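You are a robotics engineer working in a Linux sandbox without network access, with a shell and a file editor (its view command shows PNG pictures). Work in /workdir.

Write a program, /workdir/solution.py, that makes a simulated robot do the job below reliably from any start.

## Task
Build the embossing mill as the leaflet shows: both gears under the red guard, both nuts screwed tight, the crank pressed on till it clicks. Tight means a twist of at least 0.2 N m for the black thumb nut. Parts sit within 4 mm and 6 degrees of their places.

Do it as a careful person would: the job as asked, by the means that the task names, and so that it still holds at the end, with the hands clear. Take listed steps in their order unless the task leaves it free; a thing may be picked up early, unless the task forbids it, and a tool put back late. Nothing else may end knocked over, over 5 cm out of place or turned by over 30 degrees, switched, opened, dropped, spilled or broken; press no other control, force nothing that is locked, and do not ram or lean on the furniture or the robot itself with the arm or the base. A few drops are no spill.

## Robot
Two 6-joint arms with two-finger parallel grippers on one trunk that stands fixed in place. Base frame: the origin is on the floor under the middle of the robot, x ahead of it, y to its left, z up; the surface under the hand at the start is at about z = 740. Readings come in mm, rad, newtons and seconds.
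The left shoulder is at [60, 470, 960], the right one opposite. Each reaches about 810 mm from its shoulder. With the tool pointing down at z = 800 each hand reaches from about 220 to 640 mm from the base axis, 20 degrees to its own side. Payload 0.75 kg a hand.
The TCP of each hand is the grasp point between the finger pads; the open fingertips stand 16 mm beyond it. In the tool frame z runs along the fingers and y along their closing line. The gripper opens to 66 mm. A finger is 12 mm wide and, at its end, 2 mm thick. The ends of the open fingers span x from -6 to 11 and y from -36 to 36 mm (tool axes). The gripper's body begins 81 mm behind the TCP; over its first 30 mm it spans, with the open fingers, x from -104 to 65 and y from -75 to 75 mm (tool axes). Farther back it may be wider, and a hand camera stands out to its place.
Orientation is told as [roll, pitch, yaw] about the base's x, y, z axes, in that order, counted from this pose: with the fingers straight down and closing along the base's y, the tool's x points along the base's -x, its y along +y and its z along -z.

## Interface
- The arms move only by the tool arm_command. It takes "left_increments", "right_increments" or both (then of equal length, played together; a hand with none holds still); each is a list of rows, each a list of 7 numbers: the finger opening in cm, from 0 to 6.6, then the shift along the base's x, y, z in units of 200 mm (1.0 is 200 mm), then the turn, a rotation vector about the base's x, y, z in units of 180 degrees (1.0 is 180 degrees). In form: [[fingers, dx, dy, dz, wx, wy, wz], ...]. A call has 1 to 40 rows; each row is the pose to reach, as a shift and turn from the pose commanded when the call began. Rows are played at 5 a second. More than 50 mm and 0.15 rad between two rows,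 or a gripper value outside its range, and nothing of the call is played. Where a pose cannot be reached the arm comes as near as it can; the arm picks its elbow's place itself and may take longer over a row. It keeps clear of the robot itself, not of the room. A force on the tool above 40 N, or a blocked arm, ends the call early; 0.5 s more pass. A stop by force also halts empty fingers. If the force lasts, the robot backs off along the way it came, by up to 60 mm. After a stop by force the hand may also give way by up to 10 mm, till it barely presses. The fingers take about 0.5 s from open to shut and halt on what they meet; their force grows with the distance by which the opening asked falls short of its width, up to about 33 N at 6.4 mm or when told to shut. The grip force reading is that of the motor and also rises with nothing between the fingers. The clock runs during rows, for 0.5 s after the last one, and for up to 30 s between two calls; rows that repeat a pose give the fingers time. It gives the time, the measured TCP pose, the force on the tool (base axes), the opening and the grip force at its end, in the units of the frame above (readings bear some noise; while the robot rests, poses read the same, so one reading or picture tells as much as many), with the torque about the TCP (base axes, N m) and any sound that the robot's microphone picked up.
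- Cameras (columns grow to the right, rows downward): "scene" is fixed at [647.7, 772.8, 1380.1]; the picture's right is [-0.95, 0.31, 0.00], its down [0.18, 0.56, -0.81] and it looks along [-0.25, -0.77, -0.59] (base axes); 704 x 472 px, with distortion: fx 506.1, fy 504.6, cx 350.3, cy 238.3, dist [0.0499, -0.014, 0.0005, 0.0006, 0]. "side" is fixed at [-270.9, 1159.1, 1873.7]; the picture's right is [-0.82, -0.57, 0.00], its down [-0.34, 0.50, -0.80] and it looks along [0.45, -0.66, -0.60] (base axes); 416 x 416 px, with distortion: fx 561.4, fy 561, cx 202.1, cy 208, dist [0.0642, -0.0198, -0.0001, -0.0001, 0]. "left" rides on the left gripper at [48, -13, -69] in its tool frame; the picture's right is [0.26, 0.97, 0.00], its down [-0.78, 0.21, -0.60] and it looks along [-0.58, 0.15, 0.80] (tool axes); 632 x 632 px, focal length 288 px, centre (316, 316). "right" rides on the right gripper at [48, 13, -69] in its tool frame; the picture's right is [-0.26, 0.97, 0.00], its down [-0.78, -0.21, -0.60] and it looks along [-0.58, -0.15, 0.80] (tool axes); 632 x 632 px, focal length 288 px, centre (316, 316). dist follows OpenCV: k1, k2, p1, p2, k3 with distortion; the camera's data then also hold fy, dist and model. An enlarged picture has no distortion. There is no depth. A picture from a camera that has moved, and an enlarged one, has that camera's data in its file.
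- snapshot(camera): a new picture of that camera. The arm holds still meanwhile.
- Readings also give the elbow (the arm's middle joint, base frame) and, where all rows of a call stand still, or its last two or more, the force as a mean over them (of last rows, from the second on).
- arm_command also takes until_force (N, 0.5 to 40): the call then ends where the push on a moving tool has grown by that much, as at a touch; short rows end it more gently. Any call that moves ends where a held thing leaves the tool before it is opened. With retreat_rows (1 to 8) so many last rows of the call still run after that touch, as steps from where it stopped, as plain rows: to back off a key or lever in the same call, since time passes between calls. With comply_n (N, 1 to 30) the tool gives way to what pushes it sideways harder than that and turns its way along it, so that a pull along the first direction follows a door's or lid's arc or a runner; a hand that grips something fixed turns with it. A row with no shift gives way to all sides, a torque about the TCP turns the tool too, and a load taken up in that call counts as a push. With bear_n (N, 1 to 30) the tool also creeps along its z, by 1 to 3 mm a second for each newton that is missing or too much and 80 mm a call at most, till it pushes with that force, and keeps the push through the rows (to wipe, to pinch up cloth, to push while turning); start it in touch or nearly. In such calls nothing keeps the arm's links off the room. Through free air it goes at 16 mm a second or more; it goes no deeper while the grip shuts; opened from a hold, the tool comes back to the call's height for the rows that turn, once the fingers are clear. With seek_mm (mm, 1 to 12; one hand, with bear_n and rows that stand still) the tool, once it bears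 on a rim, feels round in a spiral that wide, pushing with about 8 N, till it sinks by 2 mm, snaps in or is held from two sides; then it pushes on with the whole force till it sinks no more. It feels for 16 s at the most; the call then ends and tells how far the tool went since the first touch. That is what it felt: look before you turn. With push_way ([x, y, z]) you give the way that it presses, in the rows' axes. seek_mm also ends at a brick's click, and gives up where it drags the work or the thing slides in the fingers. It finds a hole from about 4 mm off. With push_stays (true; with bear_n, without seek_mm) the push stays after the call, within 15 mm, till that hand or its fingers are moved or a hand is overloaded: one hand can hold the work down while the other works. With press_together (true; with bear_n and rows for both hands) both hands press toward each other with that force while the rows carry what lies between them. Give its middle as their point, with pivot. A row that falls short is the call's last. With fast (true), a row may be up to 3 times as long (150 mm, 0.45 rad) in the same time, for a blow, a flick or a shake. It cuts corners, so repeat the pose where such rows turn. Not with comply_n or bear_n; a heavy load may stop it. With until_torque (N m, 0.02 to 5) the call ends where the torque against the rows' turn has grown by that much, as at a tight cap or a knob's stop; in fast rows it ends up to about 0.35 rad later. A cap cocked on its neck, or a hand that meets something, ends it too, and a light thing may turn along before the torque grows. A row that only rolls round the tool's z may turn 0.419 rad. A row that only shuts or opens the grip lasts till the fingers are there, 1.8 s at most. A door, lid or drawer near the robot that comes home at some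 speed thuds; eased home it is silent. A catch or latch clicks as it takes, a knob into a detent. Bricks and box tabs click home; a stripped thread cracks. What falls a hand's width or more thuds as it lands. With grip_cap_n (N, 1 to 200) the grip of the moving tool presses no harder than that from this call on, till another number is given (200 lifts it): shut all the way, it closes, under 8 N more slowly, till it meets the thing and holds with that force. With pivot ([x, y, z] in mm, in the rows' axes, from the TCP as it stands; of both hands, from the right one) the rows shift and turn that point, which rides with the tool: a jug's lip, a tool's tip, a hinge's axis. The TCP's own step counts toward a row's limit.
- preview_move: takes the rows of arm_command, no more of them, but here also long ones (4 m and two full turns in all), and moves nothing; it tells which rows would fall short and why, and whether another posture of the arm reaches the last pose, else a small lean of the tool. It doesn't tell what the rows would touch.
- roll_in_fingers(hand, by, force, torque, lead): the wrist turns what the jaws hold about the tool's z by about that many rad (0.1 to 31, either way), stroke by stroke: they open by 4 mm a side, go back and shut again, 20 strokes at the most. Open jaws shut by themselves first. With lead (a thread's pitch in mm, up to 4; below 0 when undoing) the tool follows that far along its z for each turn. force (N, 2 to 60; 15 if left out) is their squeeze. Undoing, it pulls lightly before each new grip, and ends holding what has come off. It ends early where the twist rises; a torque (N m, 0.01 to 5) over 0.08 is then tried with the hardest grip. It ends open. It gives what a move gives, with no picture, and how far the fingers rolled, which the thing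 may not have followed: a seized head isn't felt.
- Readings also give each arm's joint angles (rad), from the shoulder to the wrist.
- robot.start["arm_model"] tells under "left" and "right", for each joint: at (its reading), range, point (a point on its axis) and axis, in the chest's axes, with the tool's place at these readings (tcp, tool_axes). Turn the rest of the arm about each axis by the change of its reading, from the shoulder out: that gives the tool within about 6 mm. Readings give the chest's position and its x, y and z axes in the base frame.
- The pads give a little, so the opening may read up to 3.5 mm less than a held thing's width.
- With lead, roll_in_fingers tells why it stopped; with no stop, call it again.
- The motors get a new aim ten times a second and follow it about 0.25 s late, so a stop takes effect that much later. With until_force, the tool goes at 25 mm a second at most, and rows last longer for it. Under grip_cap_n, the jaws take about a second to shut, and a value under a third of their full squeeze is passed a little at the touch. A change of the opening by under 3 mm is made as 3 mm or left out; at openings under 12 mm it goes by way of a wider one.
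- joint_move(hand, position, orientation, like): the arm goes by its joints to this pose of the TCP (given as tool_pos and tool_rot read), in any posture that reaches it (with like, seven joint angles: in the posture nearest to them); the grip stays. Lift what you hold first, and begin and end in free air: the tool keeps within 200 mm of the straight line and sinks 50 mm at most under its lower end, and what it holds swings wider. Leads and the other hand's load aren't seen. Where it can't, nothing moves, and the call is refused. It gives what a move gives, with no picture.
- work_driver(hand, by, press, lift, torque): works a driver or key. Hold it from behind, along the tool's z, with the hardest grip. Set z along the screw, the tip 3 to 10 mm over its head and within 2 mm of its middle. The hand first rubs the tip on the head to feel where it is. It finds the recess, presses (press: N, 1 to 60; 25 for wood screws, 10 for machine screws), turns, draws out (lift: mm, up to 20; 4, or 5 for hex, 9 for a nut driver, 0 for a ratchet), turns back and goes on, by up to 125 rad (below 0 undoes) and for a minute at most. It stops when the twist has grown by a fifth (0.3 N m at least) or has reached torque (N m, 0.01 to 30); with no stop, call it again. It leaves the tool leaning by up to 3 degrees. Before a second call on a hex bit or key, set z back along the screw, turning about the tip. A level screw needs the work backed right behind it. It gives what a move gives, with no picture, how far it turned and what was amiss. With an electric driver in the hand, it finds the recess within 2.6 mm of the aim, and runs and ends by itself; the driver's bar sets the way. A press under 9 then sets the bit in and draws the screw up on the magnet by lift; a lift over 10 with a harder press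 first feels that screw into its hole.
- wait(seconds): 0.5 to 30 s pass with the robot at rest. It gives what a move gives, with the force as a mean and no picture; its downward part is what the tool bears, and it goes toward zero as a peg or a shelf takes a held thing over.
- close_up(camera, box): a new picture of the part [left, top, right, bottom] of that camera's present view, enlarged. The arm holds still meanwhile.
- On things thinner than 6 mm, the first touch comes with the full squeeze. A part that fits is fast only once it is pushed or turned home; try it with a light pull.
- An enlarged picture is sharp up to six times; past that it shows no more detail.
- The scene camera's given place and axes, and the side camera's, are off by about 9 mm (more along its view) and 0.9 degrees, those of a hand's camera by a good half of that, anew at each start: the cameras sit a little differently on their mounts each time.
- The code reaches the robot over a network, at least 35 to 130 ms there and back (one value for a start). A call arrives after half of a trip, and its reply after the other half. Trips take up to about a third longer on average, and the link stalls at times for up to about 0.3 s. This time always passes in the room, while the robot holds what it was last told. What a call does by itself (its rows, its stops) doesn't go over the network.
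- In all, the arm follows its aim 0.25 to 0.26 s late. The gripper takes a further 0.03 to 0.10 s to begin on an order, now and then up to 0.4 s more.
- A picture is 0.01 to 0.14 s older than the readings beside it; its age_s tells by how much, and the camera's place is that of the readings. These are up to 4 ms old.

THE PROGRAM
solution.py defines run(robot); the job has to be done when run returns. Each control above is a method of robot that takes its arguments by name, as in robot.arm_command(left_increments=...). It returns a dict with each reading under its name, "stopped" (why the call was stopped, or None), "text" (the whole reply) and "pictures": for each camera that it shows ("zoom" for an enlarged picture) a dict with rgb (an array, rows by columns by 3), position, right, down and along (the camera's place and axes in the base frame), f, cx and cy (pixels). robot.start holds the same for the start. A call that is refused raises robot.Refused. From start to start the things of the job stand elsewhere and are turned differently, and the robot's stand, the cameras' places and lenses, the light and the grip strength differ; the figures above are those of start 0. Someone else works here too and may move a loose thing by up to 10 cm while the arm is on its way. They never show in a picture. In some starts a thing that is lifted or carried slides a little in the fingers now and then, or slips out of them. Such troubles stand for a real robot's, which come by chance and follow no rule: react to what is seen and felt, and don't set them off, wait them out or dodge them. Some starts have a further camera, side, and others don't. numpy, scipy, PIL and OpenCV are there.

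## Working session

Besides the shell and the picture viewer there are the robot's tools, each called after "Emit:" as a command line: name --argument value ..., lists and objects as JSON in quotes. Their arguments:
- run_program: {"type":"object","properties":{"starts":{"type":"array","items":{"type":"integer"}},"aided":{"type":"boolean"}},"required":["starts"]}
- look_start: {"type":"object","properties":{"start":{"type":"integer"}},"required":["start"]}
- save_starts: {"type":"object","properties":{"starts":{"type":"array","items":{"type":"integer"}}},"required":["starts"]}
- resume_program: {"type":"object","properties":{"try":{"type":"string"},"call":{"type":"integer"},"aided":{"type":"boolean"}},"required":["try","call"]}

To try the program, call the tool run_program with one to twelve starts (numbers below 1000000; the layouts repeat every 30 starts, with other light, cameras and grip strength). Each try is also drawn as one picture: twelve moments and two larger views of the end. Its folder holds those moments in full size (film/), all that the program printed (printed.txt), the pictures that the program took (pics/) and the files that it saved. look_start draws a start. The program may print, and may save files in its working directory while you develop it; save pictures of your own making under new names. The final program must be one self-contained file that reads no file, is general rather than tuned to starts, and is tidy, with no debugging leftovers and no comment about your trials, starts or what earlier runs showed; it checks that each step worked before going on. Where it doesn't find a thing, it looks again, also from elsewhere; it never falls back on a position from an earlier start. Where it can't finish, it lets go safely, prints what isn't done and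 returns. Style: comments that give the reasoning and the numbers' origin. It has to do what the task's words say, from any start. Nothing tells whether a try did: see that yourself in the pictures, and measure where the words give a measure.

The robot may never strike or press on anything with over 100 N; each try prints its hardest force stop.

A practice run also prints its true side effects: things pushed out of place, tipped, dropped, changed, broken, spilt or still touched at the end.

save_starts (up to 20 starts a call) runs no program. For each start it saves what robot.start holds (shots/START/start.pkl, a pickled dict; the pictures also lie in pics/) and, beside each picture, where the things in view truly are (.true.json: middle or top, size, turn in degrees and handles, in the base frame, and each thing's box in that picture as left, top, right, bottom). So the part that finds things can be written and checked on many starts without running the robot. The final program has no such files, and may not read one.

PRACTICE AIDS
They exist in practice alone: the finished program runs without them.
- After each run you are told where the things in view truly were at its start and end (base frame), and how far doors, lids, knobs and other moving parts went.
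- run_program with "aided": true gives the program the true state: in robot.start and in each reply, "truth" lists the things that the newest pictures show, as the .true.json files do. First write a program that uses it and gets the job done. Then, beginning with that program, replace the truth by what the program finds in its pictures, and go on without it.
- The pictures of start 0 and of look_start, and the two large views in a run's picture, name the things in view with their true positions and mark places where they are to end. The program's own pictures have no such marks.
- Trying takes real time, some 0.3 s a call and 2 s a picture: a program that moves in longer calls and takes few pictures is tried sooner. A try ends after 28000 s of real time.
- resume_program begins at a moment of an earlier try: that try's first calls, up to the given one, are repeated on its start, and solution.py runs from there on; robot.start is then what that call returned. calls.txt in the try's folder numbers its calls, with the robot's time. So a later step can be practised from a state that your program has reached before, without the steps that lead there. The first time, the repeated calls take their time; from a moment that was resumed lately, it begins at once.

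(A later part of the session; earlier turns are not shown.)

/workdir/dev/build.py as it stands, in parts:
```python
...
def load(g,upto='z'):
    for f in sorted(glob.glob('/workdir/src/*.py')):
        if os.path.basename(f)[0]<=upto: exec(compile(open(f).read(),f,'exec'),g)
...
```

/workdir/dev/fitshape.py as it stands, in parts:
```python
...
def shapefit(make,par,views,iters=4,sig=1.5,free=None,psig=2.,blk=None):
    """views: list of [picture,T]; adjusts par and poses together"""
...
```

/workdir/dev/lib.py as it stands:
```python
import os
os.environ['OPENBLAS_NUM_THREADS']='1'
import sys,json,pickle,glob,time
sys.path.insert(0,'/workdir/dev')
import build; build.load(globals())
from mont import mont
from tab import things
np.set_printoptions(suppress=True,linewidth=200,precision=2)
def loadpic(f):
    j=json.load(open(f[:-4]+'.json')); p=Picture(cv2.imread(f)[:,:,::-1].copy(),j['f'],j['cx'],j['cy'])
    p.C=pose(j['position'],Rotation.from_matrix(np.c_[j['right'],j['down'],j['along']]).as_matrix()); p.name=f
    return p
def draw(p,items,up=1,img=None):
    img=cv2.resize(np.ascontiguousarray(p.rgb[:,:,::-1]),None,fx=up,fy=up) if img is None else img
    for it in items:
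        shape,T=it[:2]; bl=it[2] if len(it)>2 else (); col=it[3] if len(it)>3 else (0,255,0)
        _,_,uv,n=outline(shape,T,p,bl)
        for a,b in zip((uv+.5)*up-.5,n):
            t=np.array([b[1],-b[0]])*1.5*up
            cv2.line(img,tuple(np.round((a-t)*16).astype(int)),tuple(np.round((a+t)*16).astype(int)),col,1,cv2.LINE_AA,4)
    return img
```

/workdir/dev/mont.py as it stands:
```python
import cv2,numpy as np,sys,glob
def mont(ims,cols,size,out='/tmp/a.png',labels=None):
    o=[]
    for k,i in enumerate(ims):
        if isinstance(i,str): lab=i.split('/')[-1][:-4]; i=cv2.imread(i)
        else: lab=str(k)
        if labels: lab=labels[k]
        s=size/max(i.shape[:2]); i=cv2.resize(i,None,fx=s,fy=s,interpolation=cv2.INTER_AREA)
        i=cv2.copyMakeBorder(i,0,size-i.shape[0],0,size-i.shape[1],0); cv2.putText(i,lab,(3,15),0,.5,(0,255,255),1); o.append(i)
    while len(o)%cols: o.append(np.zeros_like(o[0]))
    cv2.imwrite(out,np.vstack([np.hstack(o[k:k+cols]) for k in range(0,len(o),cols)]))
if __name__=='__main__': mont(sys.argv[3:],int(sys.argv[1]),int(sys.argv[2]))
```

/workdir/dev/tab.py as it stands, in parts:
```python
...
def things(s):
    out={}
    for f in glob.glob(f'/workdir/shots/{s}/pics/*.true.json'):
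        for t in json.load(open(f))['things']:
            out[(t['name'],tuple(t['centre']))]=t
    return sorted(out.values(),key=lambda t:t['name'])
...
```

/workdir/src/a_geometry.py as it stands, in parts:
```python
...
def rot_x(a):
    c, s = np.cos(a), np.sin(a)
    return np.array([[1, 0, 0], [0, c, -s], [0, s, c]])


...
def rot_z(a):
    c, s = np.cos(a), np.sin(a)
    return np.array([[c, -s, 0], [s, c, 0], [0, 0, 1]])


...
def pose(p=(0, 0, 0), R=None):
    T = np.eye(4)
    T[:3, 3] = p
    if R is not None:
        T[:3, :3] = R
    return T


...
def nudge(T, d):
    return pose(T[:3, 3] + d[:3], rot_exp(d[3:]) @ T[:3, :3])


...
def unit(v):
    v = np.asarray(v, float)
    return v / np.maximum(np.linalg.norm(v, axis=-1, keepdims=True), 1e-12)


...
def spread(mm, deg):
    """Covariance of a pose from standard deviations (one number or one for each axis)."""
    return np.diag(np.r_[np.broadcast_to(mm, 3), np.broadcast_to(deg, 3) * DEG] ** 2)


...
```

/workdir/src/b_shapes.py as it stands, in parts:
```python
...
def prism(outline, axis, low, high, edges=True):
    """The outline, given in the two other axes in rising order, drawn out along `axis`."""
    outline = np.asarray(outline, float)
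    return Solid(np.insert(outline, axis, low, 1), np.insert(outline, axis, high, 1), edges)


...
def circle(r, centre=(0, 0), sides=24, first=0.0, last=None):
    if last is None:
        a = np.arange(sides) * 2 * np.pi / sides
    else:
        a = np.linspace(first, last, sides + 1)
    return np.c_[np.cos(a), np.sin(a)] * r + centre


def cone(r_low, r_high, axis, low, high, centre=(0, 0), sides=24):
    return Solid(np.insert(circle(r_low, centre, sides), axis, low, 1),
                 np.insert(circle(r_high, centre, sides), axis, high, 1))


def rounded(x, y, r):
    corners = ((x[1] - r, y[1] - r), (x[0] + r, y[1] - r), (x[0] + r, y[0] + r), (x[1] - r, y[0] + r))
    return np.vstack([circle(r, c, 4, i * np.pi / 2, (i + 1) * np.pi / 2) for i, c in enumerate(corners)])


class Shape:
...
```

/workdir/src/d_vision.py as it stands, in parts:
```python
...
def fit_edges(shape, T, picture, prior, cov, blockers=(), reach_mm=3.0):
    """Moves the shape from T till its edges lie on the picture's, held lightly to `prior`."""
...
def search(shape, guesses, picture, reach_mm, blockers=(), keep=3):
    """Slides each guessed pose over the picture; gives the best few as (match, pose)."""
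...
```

View /tmp/a.png

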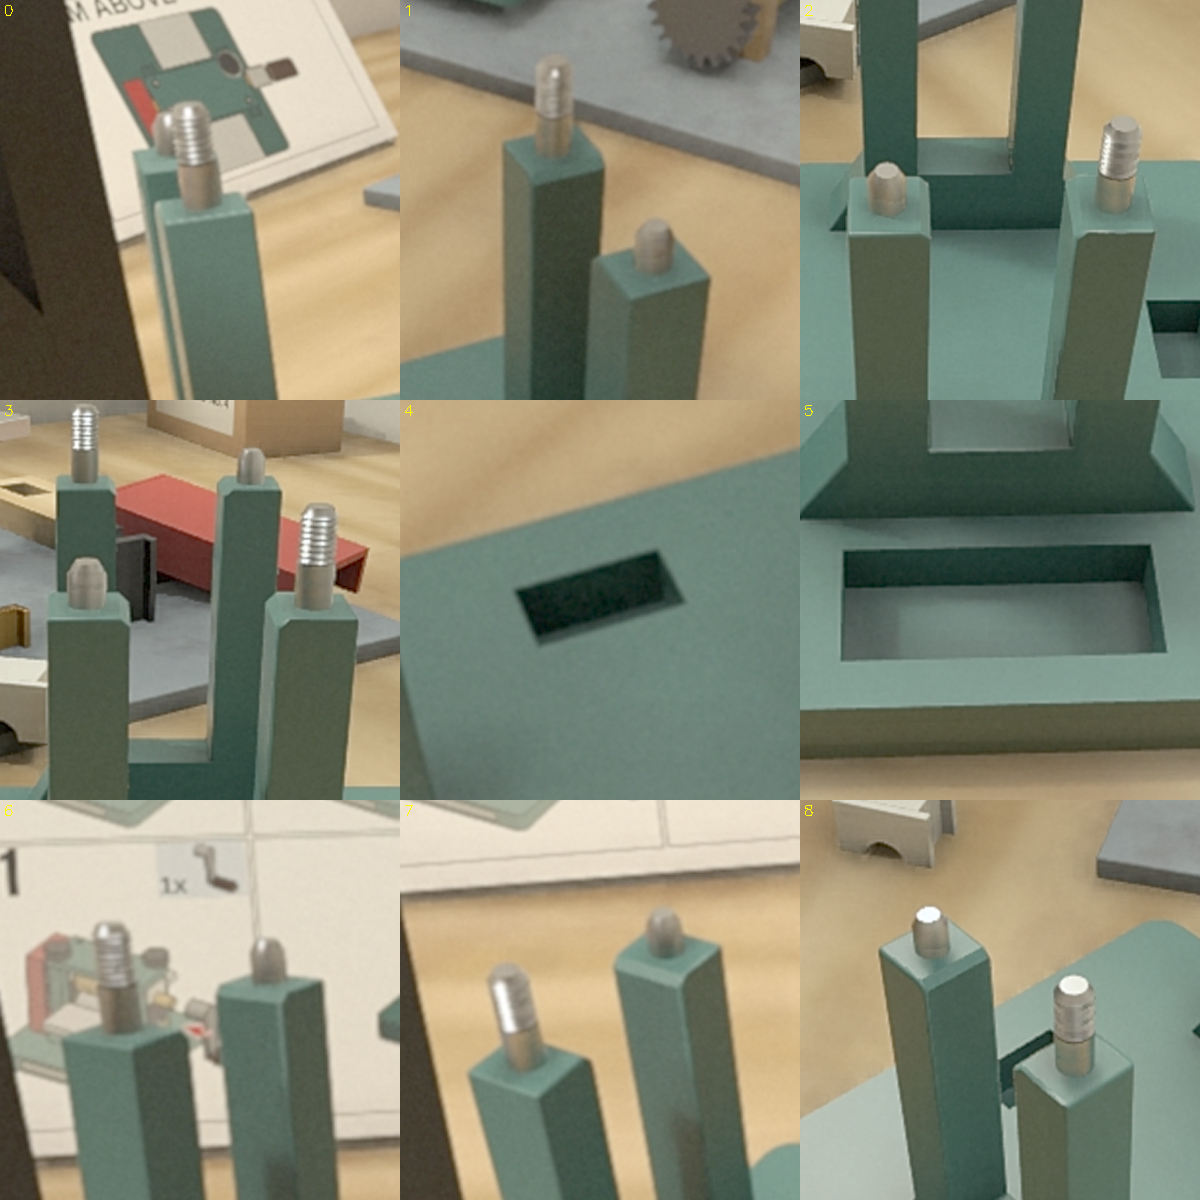

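```bash
cd /workdir/dev; cat > fb3.py <<'EOF'
from fitshape import *
par,vs=pickle.load(open('/tmp/bv2.pkl','rb'))
par.update(ch=1.5,cy=1.5,gd=8,sd=5,tip=1.8,tl=2.5,x0=-84,W=72,x1=64)
def make(p,Shape=Shape):
    globals().update({'_'+k:v for k,v in p.items()})
    S=[prism(rounded((_x0,_x1),(-_W,_W),_r),2,0,_H)];C=[box((_g0,_g1),(-_gy,_gy),(_gd,_H))]
    for s in(1,-1):
        x=sorted((s*_pin,s*_pout))
        S.append(prism([(-_fy,_H),(_fy,_H),(_yo,_fl),(-_yo,_fl)],0,*x))
        C.append(box((-_sx,_sx),sorted((s*_sy0,s*_sy1)),(_sd,_H)))
        for t in(1,-1):
            S.append(prism([(t*_yi,_fl),(t*_yo,_fl),(t*_yo,_top-_ch),(t*(_yo-_cy),_top),(t*(_yi+_cy),_top),(t*_yi,_top-_ch)],0,*x))
            z=_stud if s==t else _pinz
            S.append(cone(_sr,_sr,2,_top,z-_tl,(s*_px,t*_py),12));S.append(cone(_sr,_tip,2,z-_tl,z,(s*_px,t*_py),12))
    return Shape(S,C,step=2)
views=[[loadpic(f),T] for f,T in vs]
free=[k for k in par if k not in('x0','x1','wall','pr')]
S=shapefit(make,par,views,4,1.0,free)
S=shapefit(make,par,views,4,.4,free)
pickle.dump((par,[(p.name,T) for p,T in views]),open('/tmp/bv3.pkl','wb'))
EOF
python3 fb3.py; cd ..; python3 dev/mont.py 4 316 runs/008_start0/pics/*zoom.png
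```

```text
sig 1.0 score [0.71 0.68 0.75 0.72 0.73 0.72 0.79 0.7  0.78 0.78 0.75 0.76]
{'H': 16.74, 'r': 8.33, 'pin': 37.28, 'pout': 50.72, 'yi': 11.51, 'yo': 23.92, 'top': 99.34, 'fl': 35.4, 'fy': 33.35, 'sx': 11.97, 'sy0': 42.92, 'sy1': 57.0, 'g0': -76.11, 'g1': -56.67, 'gy': 25.19, 'stud': 115.65, 'pinz': 106.5, 'sr': 2.88, 'px': 43.96, 'py': 18.01, 'ch': 1.34, 'cy': 0.98, 'gd': 6.41, 'sd': 5.35, 'tip': 1.95, 'tl': 1.83, 'W': 72.0}
sig 0.4 score [0.71 0.69 0.77 0.72 0.73 0.72 0.8  0.72 0.79 0.79 0.77 0.77]
{'H': 16.73, 'r': 8.34, 'pin': 37.28, 'pout': 50.71, 'yi': 11.51, 'yo': 23.92, 'top': 99.33, 'fl': 35.37, 'fy': 33.36, 'sx': 11.97, 'sy0': 42.92, 'sy1': 57.0, 'g0': -76.13, 'g1': -56.64, 'gy': 25.21, 'stud': 115.59, 'pinz': 106.47, 'sr': 2.88, 'px': 43.96, 'py': 18.01, 'ch': 1.27, 'cy': 0.92, 'gd': 5.17, 'sd': 5.35, 'tip': 1.99, 'tl': 1.81, 'W': 72.0}
```

View /tmp/a.png

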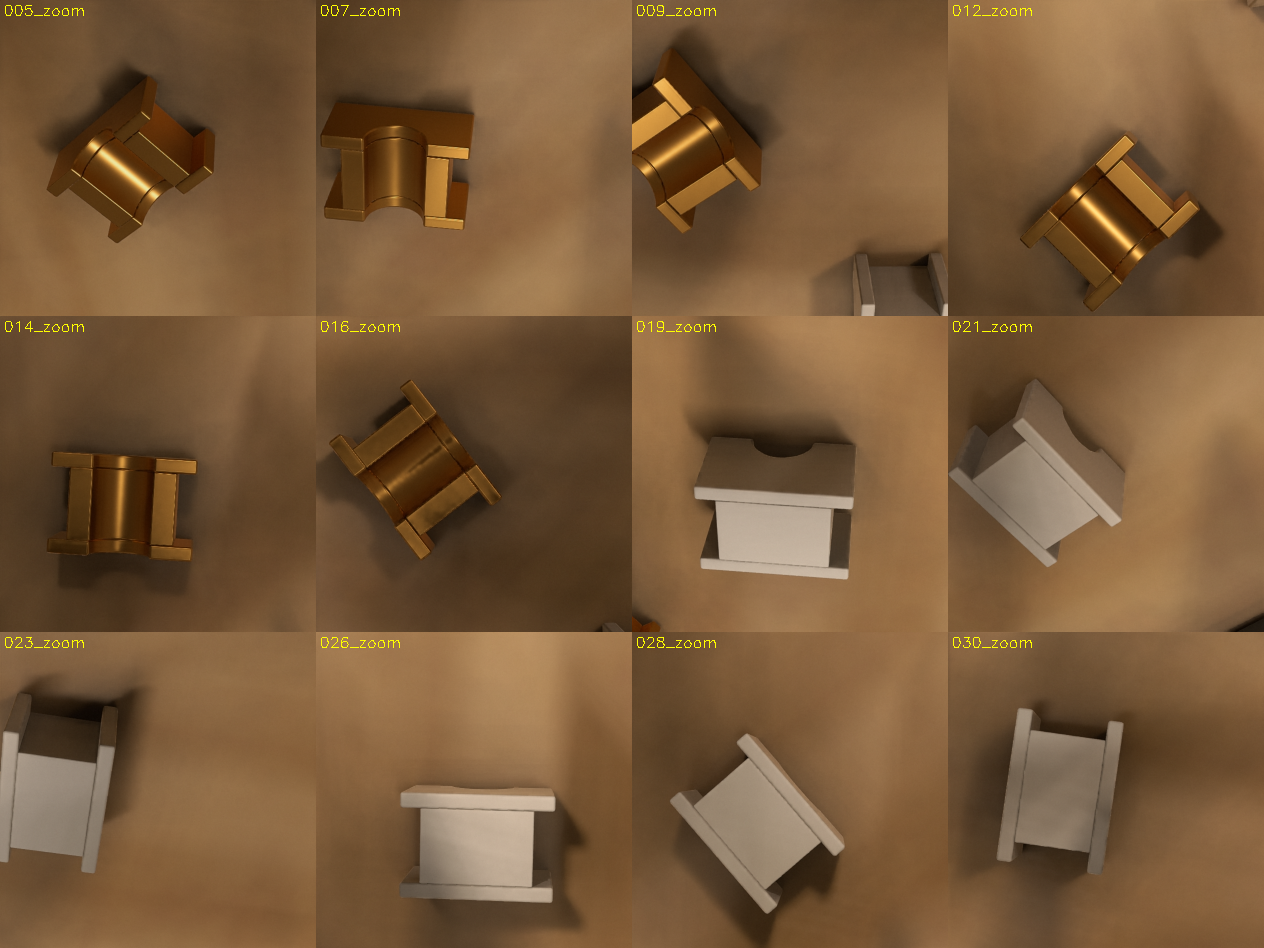

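```bash
cd /workdir; python3 - <<'EOF'
import pickle,glob
for s in(0,2,8,11,20,26):
    L=pickle.load(open(f'runs/008_start{s}/log.pkl','rb')); fs=sorted(glob.glob(f'runs/008_start{s}/pics/*zoom.png'))
    print(s,len(L),len(fs),[ (l[0][:9],l[1][0],f[-12:-9]) for l,f in zip(L,fs)])
print(L[0])
EOF
python3 dev/mont.py 6 250 runs/008_start2/pics/*zoom.png; sed -n 1,60p runs/008_start8/solution.py
```

```text
0 12 12 [('bronze be', 'l', '005'), ('bronze be', 'l', '007'), ('bronze be', 'l', '009'), ('bronze be', 'l', '012'), ('bronze be', 'l', '014'), ('bronze be', 'l', '016'), ('white top', 'l', '019'), ('white top', 'l', '021'), ('white top', 'l', '023'), ('white top', 'l', '026'), ('white top', 'l', '028'), ('white top', 'l', '030')]
2 33 33 [('plain ste', 'r', '005'), ('plain ste', 'r', '008'), ('plain ste', 'r', '010'), ('plain ste', 'r', '013'), ('plain ste', 'r', '015'), ('plain ste', 'r', '018'), ('plain ste', 'r', '020'), ('plain ste', 'r', '022'), ('engraved ', 'r', '025'), ('engraved ', 'r', '027'), ('engraved ', 'r', '030'), ('engraved ', 'r', '032'), ('engraved ', 'r', '035'), ('engraved ', 'r', '037'), ('engraved ', 'r', '040'), ('engraved ', 'r', '042'), ('engraved ', 'r', '045'), ('top plate', 'r', '047'), ('top plate', 'r', '050'), ('top plate', 'r', '052'), ('top plate', 'r', '055'), ('top plate', 'r', '057'), ('top plate', 'r', '059'), ('top plate', 'r', '062'), ('top plate', 'r', '064'), ('crank', 'r', '067'), ('crank', 'r', '069'), ('crank', 'r', '072'), ('crank', 'r', '074'), ('crank', 'r', '077'), ('crank', 'r', '079'), ('crank', 'r', '082'), ('crank', 'r', '084')]
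8 12 12 [('mill base', 'l', '005'), ('mill base', 'l', '007'), ('mill base', 'l', '010'), ('mill base', 'l', '012'), ('mill base', 'l', '015'), ('mill base', 'l', '017'), ('mill base', 'r', '021'), ('mill base', 'r', '024'), ('mill base', 'r', '026'), ('mill base', 'r', '029'), ('mill base', 'r', '031'), ('mill base', 'r', '033')]
11 10 10 [('white top', 'l', '005'), ('white top', 'l', '007'), ('white top', 'l', '009'), ('gear guar', 'l', '012'), ('gear guar', 'l', '014'), ('grip', 'r', '035'), ('grip', 'r', '040'), ('grip', 'r', '046'), ('grip', 'r', '052'), ('grip', 'r', '058')]
20 18 18 [('black thu', 'l', '005'), ('black thu', 'l', '007'), ('black thu', 'l', '009'), ('black thu', 'l', '012'), ('black thu', 'l', '014'), ('black thu', 'l', '016'), ('black spa', 'l', '019'), ('black spa', 'l', '021'), ('black spa', 'l', '023'), ('black spa', 'l', '026'), ('black spa', 'l', '028'), ('black spa', 'l', '030'), ('gear guar', 'l', '033'), ('gear guar', 'l', '035'), ('gear guar', 'l', '038'), ('gear guar', 'l', '040'), ('gear guar', 'l', '043'), ('gear guar', 'l', '045')]
26 24 24 [('black spa', 'l', '005'), ('black spa', 'l', '007'), ('black spa', 'l', '009'), ('feed tabl', 'l', '012'), ('feed tabl', 'l', '014'), ('feed tabl', 'l', '017'), ('feed tabl', 'l', '019'), ('feed tabl', 'l', '022'), ('feed tabl', 'l', '024'), ('feed tabl', 'l', '027'), ('feed tabl', 'l', '029'), ('feed tabl', 'l', '032'), ('feed tabl', 'l', '034'), ('feed tabl', 'l', '037'), ('feed tabl', 'l', '039'), ('gear guar', 'l', '042'), ('gear guar', 'l', '044'), ('gear guar', 'l', '047'), ('gear guar', 'l', '049'), ('gear guar', 'l', '052'), ('gear guar', 'l', '054'), ('black thu', 'l', '057'), ('black thu', 'l', '059'), ('black thu', 'l', '061')]
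('black spacer bearing', 'left', {'position': array([355.4, 491.9, 896. ]), 'right': array([ 0.9195,  0.393 , -0.0021]), 'down': array([ 0.3541, -0.8259,  0.4388]), 'along': array([ 0.1707, -0.4042, -0.8986]), 'f': 1470.0, 'cx': 316.0, 'cy': 316.0, 'age_s': 0.023}, [0.136, 0.234, 0.0, 2.169, -0.211, 0.845, -1.14], [371.5, 458.8, 819.5], [-0.049, 0.178, -1.429])
import numpy as np, cv2, time, os, pickle, sys
sys.path.insert(0,'/workdir/dev')
from kin import *
from tab import things
def run(robot):
    s=int(os.getcwd().split('start')[-1]); th=things(s%30)
    cmd={}; log=[]; last=[None]
    for h,y in(('left',250),('right',-250)):
        robot.joint_move(hand=h,position=[350,y,1020],orientation=[0,0,0]); cmd[h]=pose([350,y,1020],R0)
    def go(h,T,g=6.6):
        qa=ik(h,cmd[h]);qb=ik(h,T);rows=[]
        n=int(max(np.abs(qb-qa).sum()/.3,2))+1
        for t in np.arange(1,n+1)/n:
            P=fk(h,qa+(qb-qa)*t); P[2,3]+=min(1,np.abs(qb-qa).max())*50*np.sin(np.pi*t)
            rows.append([g,*((P[:3,3]-cmd[h][:3,3])/200),*(logr(P[:3,:3]@cmd[h][:3,:3].T)/np.pi)])
        r=robot.arm_command(**{h+'_increments':rows+rows[-1:]},fast=True); cmd[h]=T
        last[0]=r
        if r['stopped']: print(r['stopped'])
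        return r
    def shot(h,name,box):
        r=robot.close_up(camera=h,box=box); p=r['pictures']['zoom']; r=last[0]; log.append((name,h,{k:v for k,v in p.items() if k!='rgb'},r[h+'_joint angles'],r[h+'_tool_pos'],r[h+'_tool_rot']))
    def views(h,t,dist,half,els,azs):
        c=np.array(t['centre']); a0=np.arctan2(*(c-SH[h])[1::-1])
        for el in els:
            for az in azs:
                T=lookat(h,c,dist,a0+np.radians(az),np.radians(el)); q=ik(h,T)
                if q is None or q[2]<.4 or q[4]<.2 or T[2,3]<800 or T[0,3]>620: continue
                go(h,T); shot(h,t['name'],[316-half,316-half,316+half,316+half])
    g=lambda n,k=0:[t for t in th if n in t['name']][k]
    if s==0:
        for n in('bronze','white'): views('left',min([t for t in th if n in t['name']],key=lambda t:t['centre'][0]),150,62,[30,55,85],[-50,0,50])
        go('left',pose([350,250,1020],R0))
    if s==8:
        views('left',g('base'),260,130,[25,45,70,88],[-50,0,50]); go('left',pose([350,400,1020],R0))
        views('right',g('base'),260,130,[25,45,70],[-50,0,50])
    if s==2:
        for n in('steel','brass','plate','crank'): views('right',g(n),200,125 if n!='crank' else 90,[30,55,85],[-60,0,60])
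    if s==20:
        for n,k in(('nut',0),('spacer',0),('guard',0)):
            views('left',min([t for t in th if n in t['name']],key=lambda t:t['centre'][0]),150 if n!='guard' else 220,62 if n!='guard' else 100,[30,55,85],[-50,0,50])
    if s==26:
        for n in('spacer','table','guard'):
            for t in [t for t in th if n in t['name'] and (t['tilt'] or n!='spacer')]: views('left',t,160 if n=='spacer' else 220,62 if n=='spacer' else 100,[30,65],[-60,0,60])
        views('left',[t for t in th if 'nut' in t['name'] and t['tilt']][0],160,55,[25,50],[-60,0,60])
    if s==11:
        views('left',[t for t in th if 'white' in t['name'] and t['tilt']][0],160,62,[30,65],[-60,0,60])
        views('left',g('guard'),220,100,[40,65],[-40,0,40])
        for gg in (6.6,4,2,0):
            go('left',pose([400,200,950],R0),gg); r=robot.wait(seconds=.5); robot.snapshot(camera='left'); print(r['left_finger_gap'])
        go('left',pose([380,20,950],R0))
        for yaw in (0,-45,-90,-135,-180):
            go('left',pose([380,30,950],rz(np.radians(yaw))@R0))
            go('right',lookat('right',[380,30,1000],330,np.radians(80),np.radians(0))); robot.snapshot(camera='right'); shot('right','grip',[166,166,466,466])
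            log[-1]+=(robot.wait(seconds=.5)['left_joint angles'],)
    pickle.dump(log,open('log.pkl','wb'))
```

View /tmp/a.png

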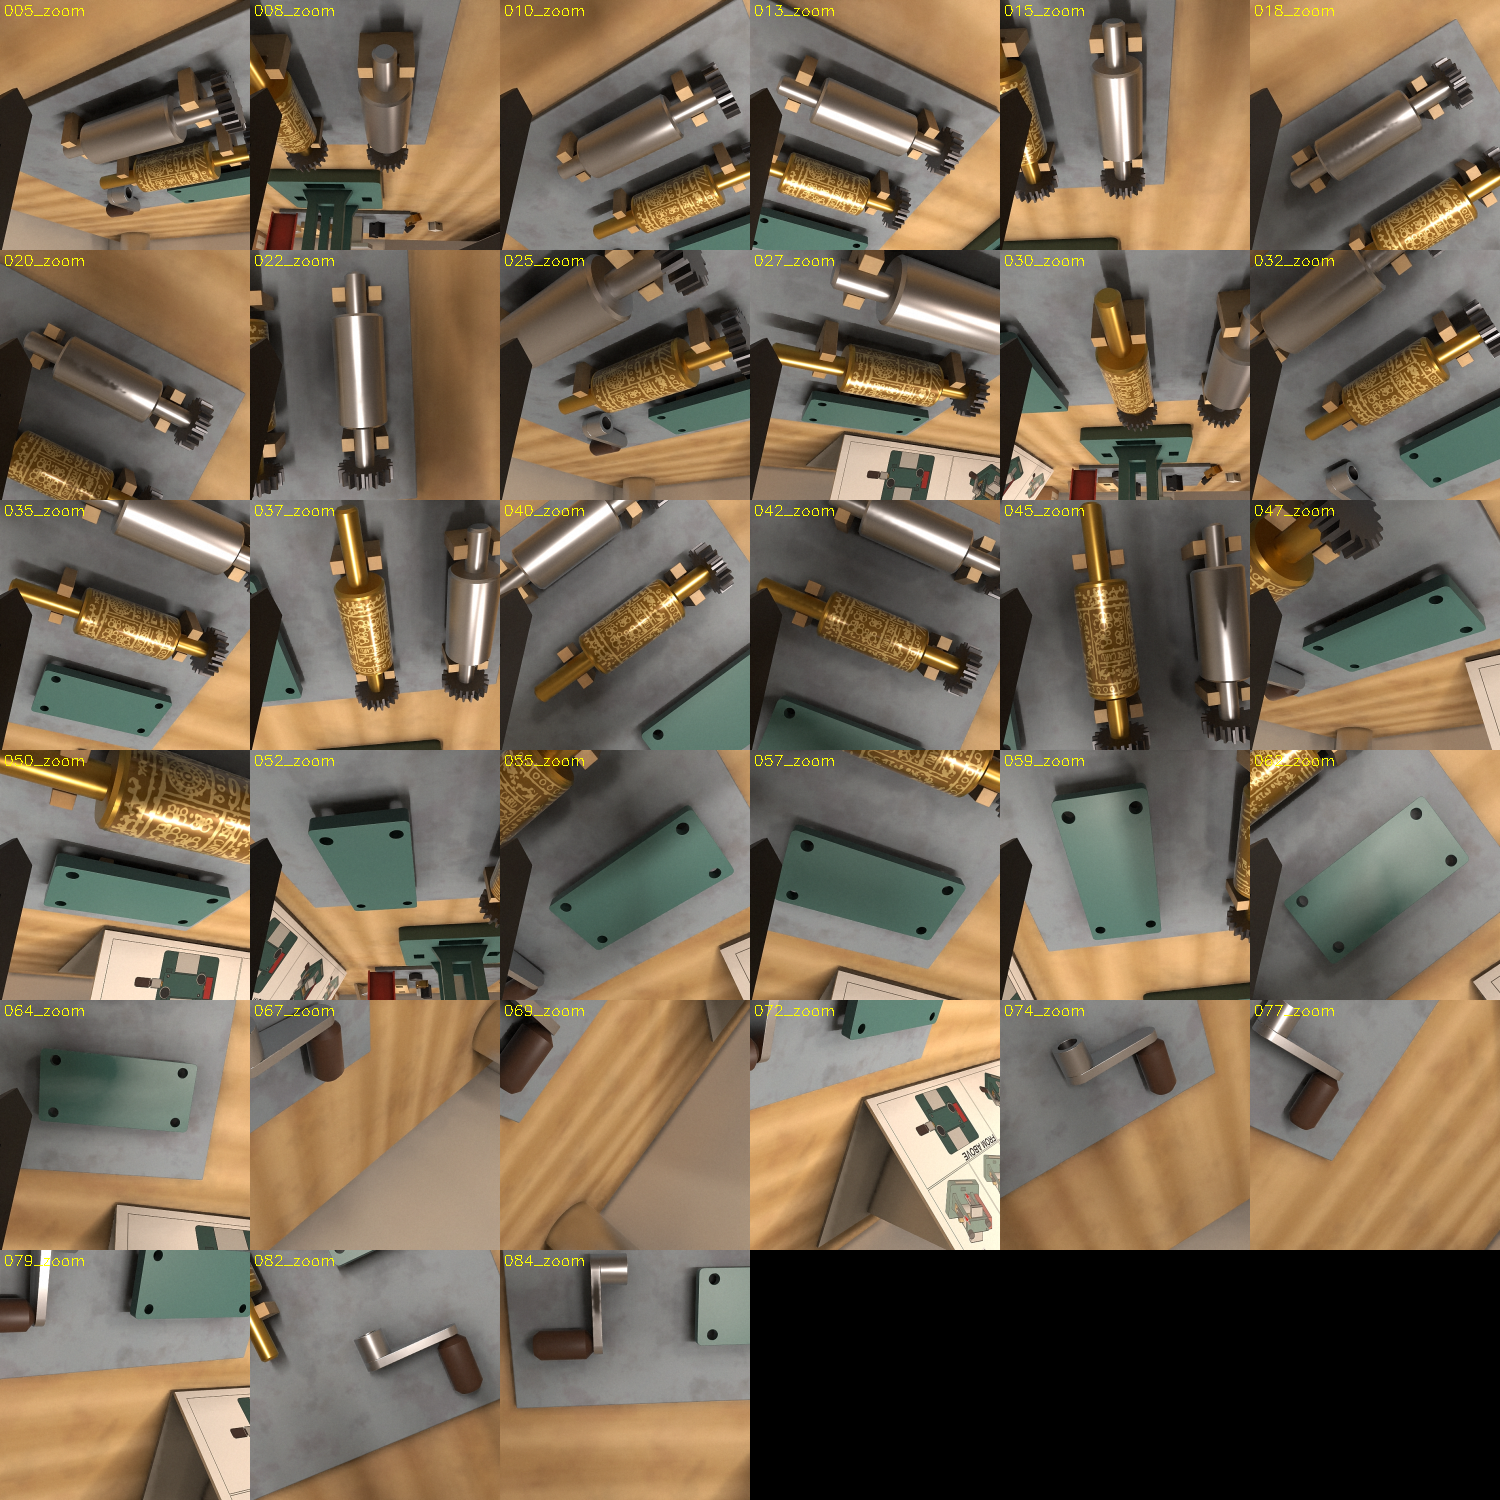

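```bash
cd /workdir/dev; cat > fp.py <<'EOF'
from fitshape import *
def G(p): globals().update({'_'+k:v for k,v in p.items()})
def pics(s,name):
    L=pickle.load(open(f'/workdir/runs/008_start{s}/log.pkl','rb')); fs=sorted(glob.glob(f'/workdir/runs/008_start{s}/pics/*zoom.png'))
    return [loadpic(f) for l,f in zip(L,fs) if name in l[0]]
def find(S,ps,Ws,reach=25,dz=(-12,0,12),da=(-5,0,5),minscore=.3):
    views=[]
    for p in ps:
        best=[]
        for W in Ws:
            T=inv(p.C)@W; up=p.C[2,:3]
            best+=search(S,[nudge(T,np.r_[unit(T[:3,3])*z,up*a*DEG]) for a in da for z in dz],p,reach,keep=2)
        best=sorted(best,key=lambda m:-m[0])[:5]
        if not best: continue
        f=max([fit_edges(S,T,p,T,spread(8,4),reach_mm=3) for _,T in best],key=lambda f:f.score*min(1,f.count/100))
        print(round(best[0][0],2),round(f.score,2),end=' | ')
        if f.score>minscore: views.append([p,f.T])
    print(); return views
def near(s,n,**k): return min([t for t in things(s) if n in t['name']],key=lambda t:t['centre'][0])
def bearing(p,Shape=Shape):
    G(p); h=p['h']/2
    S=[box((-_fi,_fi),(-_by,_by),(-h,h))]+[box(sorted((s*_fi,s*_fo)),(-_fy,_fy),(-h,h)) for s in(1,-1)]
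    C=[cone(_r,_r,0,-11,11,(0,s*(h+_up)),16) for s in KIND]
    return Shape(S,C,step=1.2)
def roller(p,Shape=Shape):
    G(p)
    return Shape([cone(_R,_R,0,-_L,_L,sides=32),cone(_r,_r,0,_g1,-_L,sides=24),cone(_r,_r,0,_L,_end,sides=24),cone(_G,_G,0,_g0,_g1,sides=32)],step=2)
def plate(p,Shape=Shape):
    G(p)
    return Shape([prism(rounded((-_L,_L),(-_W,_W),_c),2,-_h,_h)],[cone(_r,_r,2,-_h,_h,(s*_x,t*_y),16) for s in(1,-1) for t in(1,-1)],step=1.5)
def crank(p,Shape=Shape):
    G(p)
    arm=np.vstack([circle(_aw,(0,0),8,0,np.pi),circle(_aw2,(0,-_len),8,np.pi,2*np.pi)])
    return Shape([cone(_R,_R,0,0,_hub),prism(arm,0,_a0,_a1),cone(_kr0,_kr,0,_a1,_k1,(0,-_len)),cone(_kr,_kr,0,_k1,_k2,(0,-_len)),cone(_kr,_kr1,0,_k2,_k3,(0,-_len))],[cone(_r,_r,0,0,12)],step=1.5)
if __name__=='__main__':
    w=sys.argv[1]
    if w in('bronze','white','spacer'):
        s=20 if w=='spacer' else 0; t=near(s,w); KIND=dict(bronze=[1],white=[-1],spacer=[1,-1])[w]
        par=dict(h=t['size'][2],fi=7.6,fo=10.5,by=11.,fy=15,r=6.2,up=0.); make=bearing
        views=find(make(par),pics(s,w[:9] if w!='spacer' else 'spacer'),[pose(t['centre'],rot_z(t['yaw']*DEG))]); free=[k for k in par if k!='fy']
    if w in('steel','brass'):
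        t=near(2,w); par=dict(R=15,L=31,r=6,g0=-68,g1=-60,end=54 if w=='steel' else 72,G=16); make=roller
        yaw=near(2,'plate')['yaw']; print(t,yaw)
        a=yaw if np.sin(yaw*DEG)<0 else yaw+180
        views=find(make(par),pics(2,w),[pose(t['centre'],rot_z(a*DEG))@pose([7 if w=='steel' else -2,0,0])]); free=[k for k in par if k!='R']
    if w=='plate':
        t=near(2,w); par=dict(L=54,W=25,c=4,h=4,r=3.5,x=44,y=18); make=plate
        views=find(make(par),pics(2,w),[pose(t['centre'],rot_z(t['yaw']*DEG))]); free=[k for k in par if k!='L']
    if w=='crank':
        t=near(2,w); par=dict(R=10,hub=20,aw=8,aw2=7,len=48,a0=20,a1=26,kr0=7,kr=9.5,kr1=6,k1=30,k2=57,k3=62,r=6); make=crank; print(t)
        yaw=near(2,'plate')['yaw'];a=yaw if np.sin(yaw*DEG)<0 else yaw+180
        S=make(par)
        views=find(S,pics(2,w)[3:],[pose(t['centre'],rot_z(a*DEG)@rot_x(s*np.pi/2))@pose(-S.middle) for s in(1,-1)],reach=45); free=[k for k in par if k!='R']
    for sg in(2,1,.5): S=shapefit(make,par,views,3,sg,free)
    pickle.dump((par,[(p.name,T) for p,T in views]),open(f'/tmp/{w}.pkl','wb'))
    mont([draw(p,[(S,T)]) for p,T in views][:8],4,316,out=f'/tmp/{w}.png')
EOF
for w in bronze white spacer steel brass plate crank; do echo $w; python3 fp.py $w | tail -n 7 | sed -n '1p;6,7p'; done; python3 - <<'EOF'
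import cv2,numpy as np
cv2.imwrite('/tmp/a.png',np.vstack([cv2.imread(f'/tmp/{w}.png')[:316] for w in 'bronze spacer steel brass crank'.split()]))
EOF
```

```text
bronze
0.38 0.66 | 0.42 0.67 | 0.24 0.61 | 0.51 0.57 | 0.5 0.57 | 0.4 0.56 | 
sig 0.5 score [0.7  0.73 0.75 0.58 0.66 0.64]
{'h': 13.96, 'fi': 7.65, 'fo': 10.37, 'by': 10.97, 'r': 6.62, 'up': -1.8}
white
0.44 0.73 | 0.33 0.67 | 0.31 0.63 | 0.54 0.73 | 0.56 0.57 | 0.47 0.64 | 
sig 0.5 score [0.82 0.71 0.71 0.78 0.73 0.84]
{'h': 17.9, 'fi': 7.4, 'fo': 10.41, 'by': 11.08, 'r': 6.16, 'up': -0.12}
spacer
0.42 0.59 | 0.47 0.67 | 0.48 0.64 | 0.37 0.62 | 0.45 0.62 | 0.39 0.58 | 
sig 0.5 score [0.65 0.7  0.62 0.67 0.73 0.72]
{'h': 31.0, 'fi': 7.55, 'fo': 10.38, 'by': 10.98, 'r': 6.37, 'up': -2.52}
steel
0.35 0.47 | 0.37 0.45 | 0.37 0.58 | 0.36 0.47 | 0.34 0.38 | 0.32 0.49 | 0.33 0.47 | 0.34 0.44 | 
sig 0.5 score [0.57 0.52 0.66 0.46 0.43 0.55 0.53 0.53]
{'L': 30.56, 'r': 6.02, 'g0': -65.85, 'g1': -57.87, 'end': 54.62, 'G': 16.53}
brass
0.29 0.51 | 0.34 0.44 | 0.33 0.53 | 0.39 0.58 | 0.37 0.39 | 0.39 0.43 | 0.31 0.39 | 0.33 0.34 | 0.38 0.42 | 
sig 0.5 score [0.6  0.53 0.58 0.6  0.48 0.51 0.51 0.4  0.45]
{'L': 30.27, 'r': 5.93, 'g0': -65.58, 'g1': -57.72, 'end': 71.9, 'G': 16.72}
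plate
0.48 0.9 | 0.54 0.88 | 0.44 0.89 | 0.51 0.79 | 0.49 0.85 | 0.41 0.8 | 0.41 0.71 | 0.4 0.72 | 
sig 0.5 score [0.93 0.91 0.91 0.82 0.9  0.83 0.77 0.73]
{'W': 24.95, 'c': 3.04, 'h': 3.92, 'r': 3.57, 'x': 44.08, 'y': 17.99}
crank
0.29 0.39 | 0.34 0.53 | 0.48 0.48 | 0.33 0.55 | 0.39 0.48 | 
sig 0.5 score [0.53 0.61 0.74 0.59 0.44]
{'hub': 17.21, 'aw': 10.04, 'aw2': 7.18, 'len': 48.33, 'a0': 17.21, 'a1': 22.98, 'kr0': 5.83, 'kr': 10.1, 'kr1': 5.85, 'k1': 27.99, 'k2': 54.83, 'k3': 59.95, 'r': 6.24}
```

View /tmp/a.png

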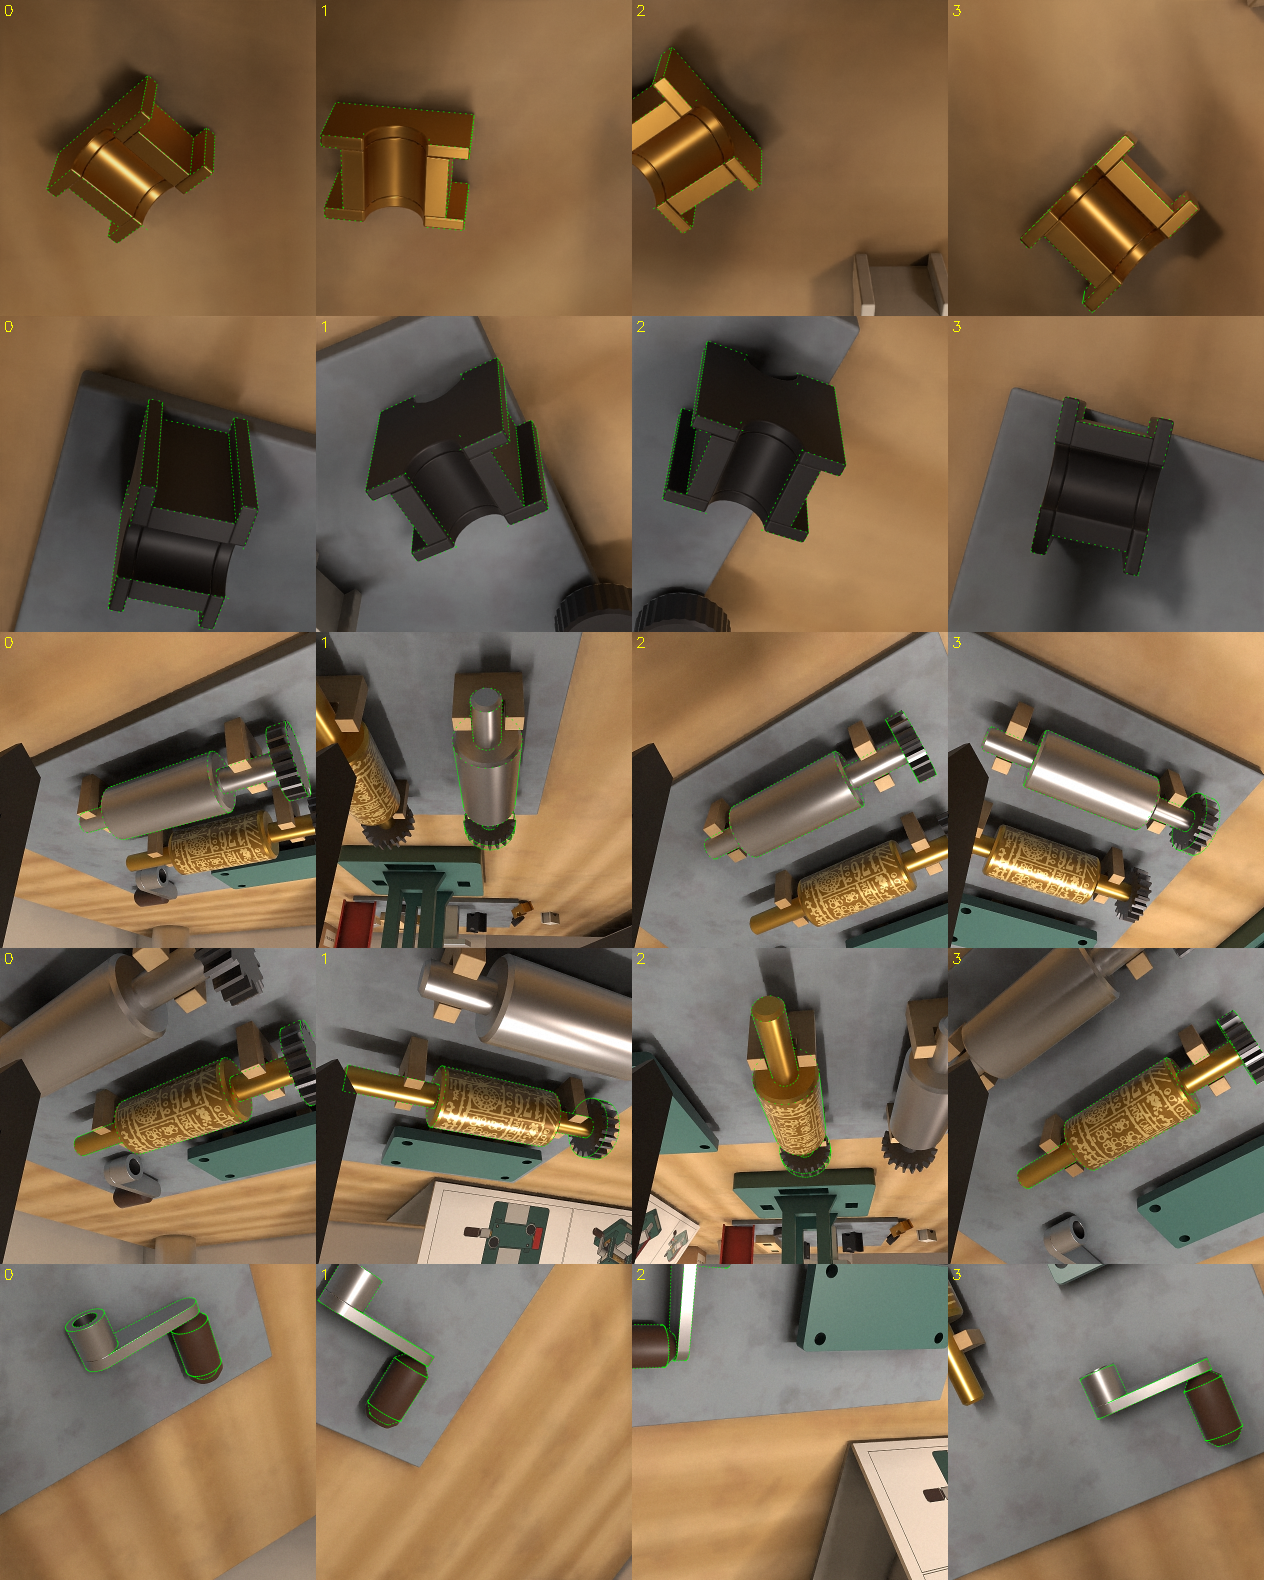

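```bash
cd /workdir; python3 dev/mont.py 6 250 $(ls runs/008_start26/pics/*zoom.png | tail -n 21) $(ls runs/008_start20/pics/*zoom.png | sed -n '1,6p;13,18p') runs/008_start11/pics/01[24]_zoom.png
```

```text
(no output)
```

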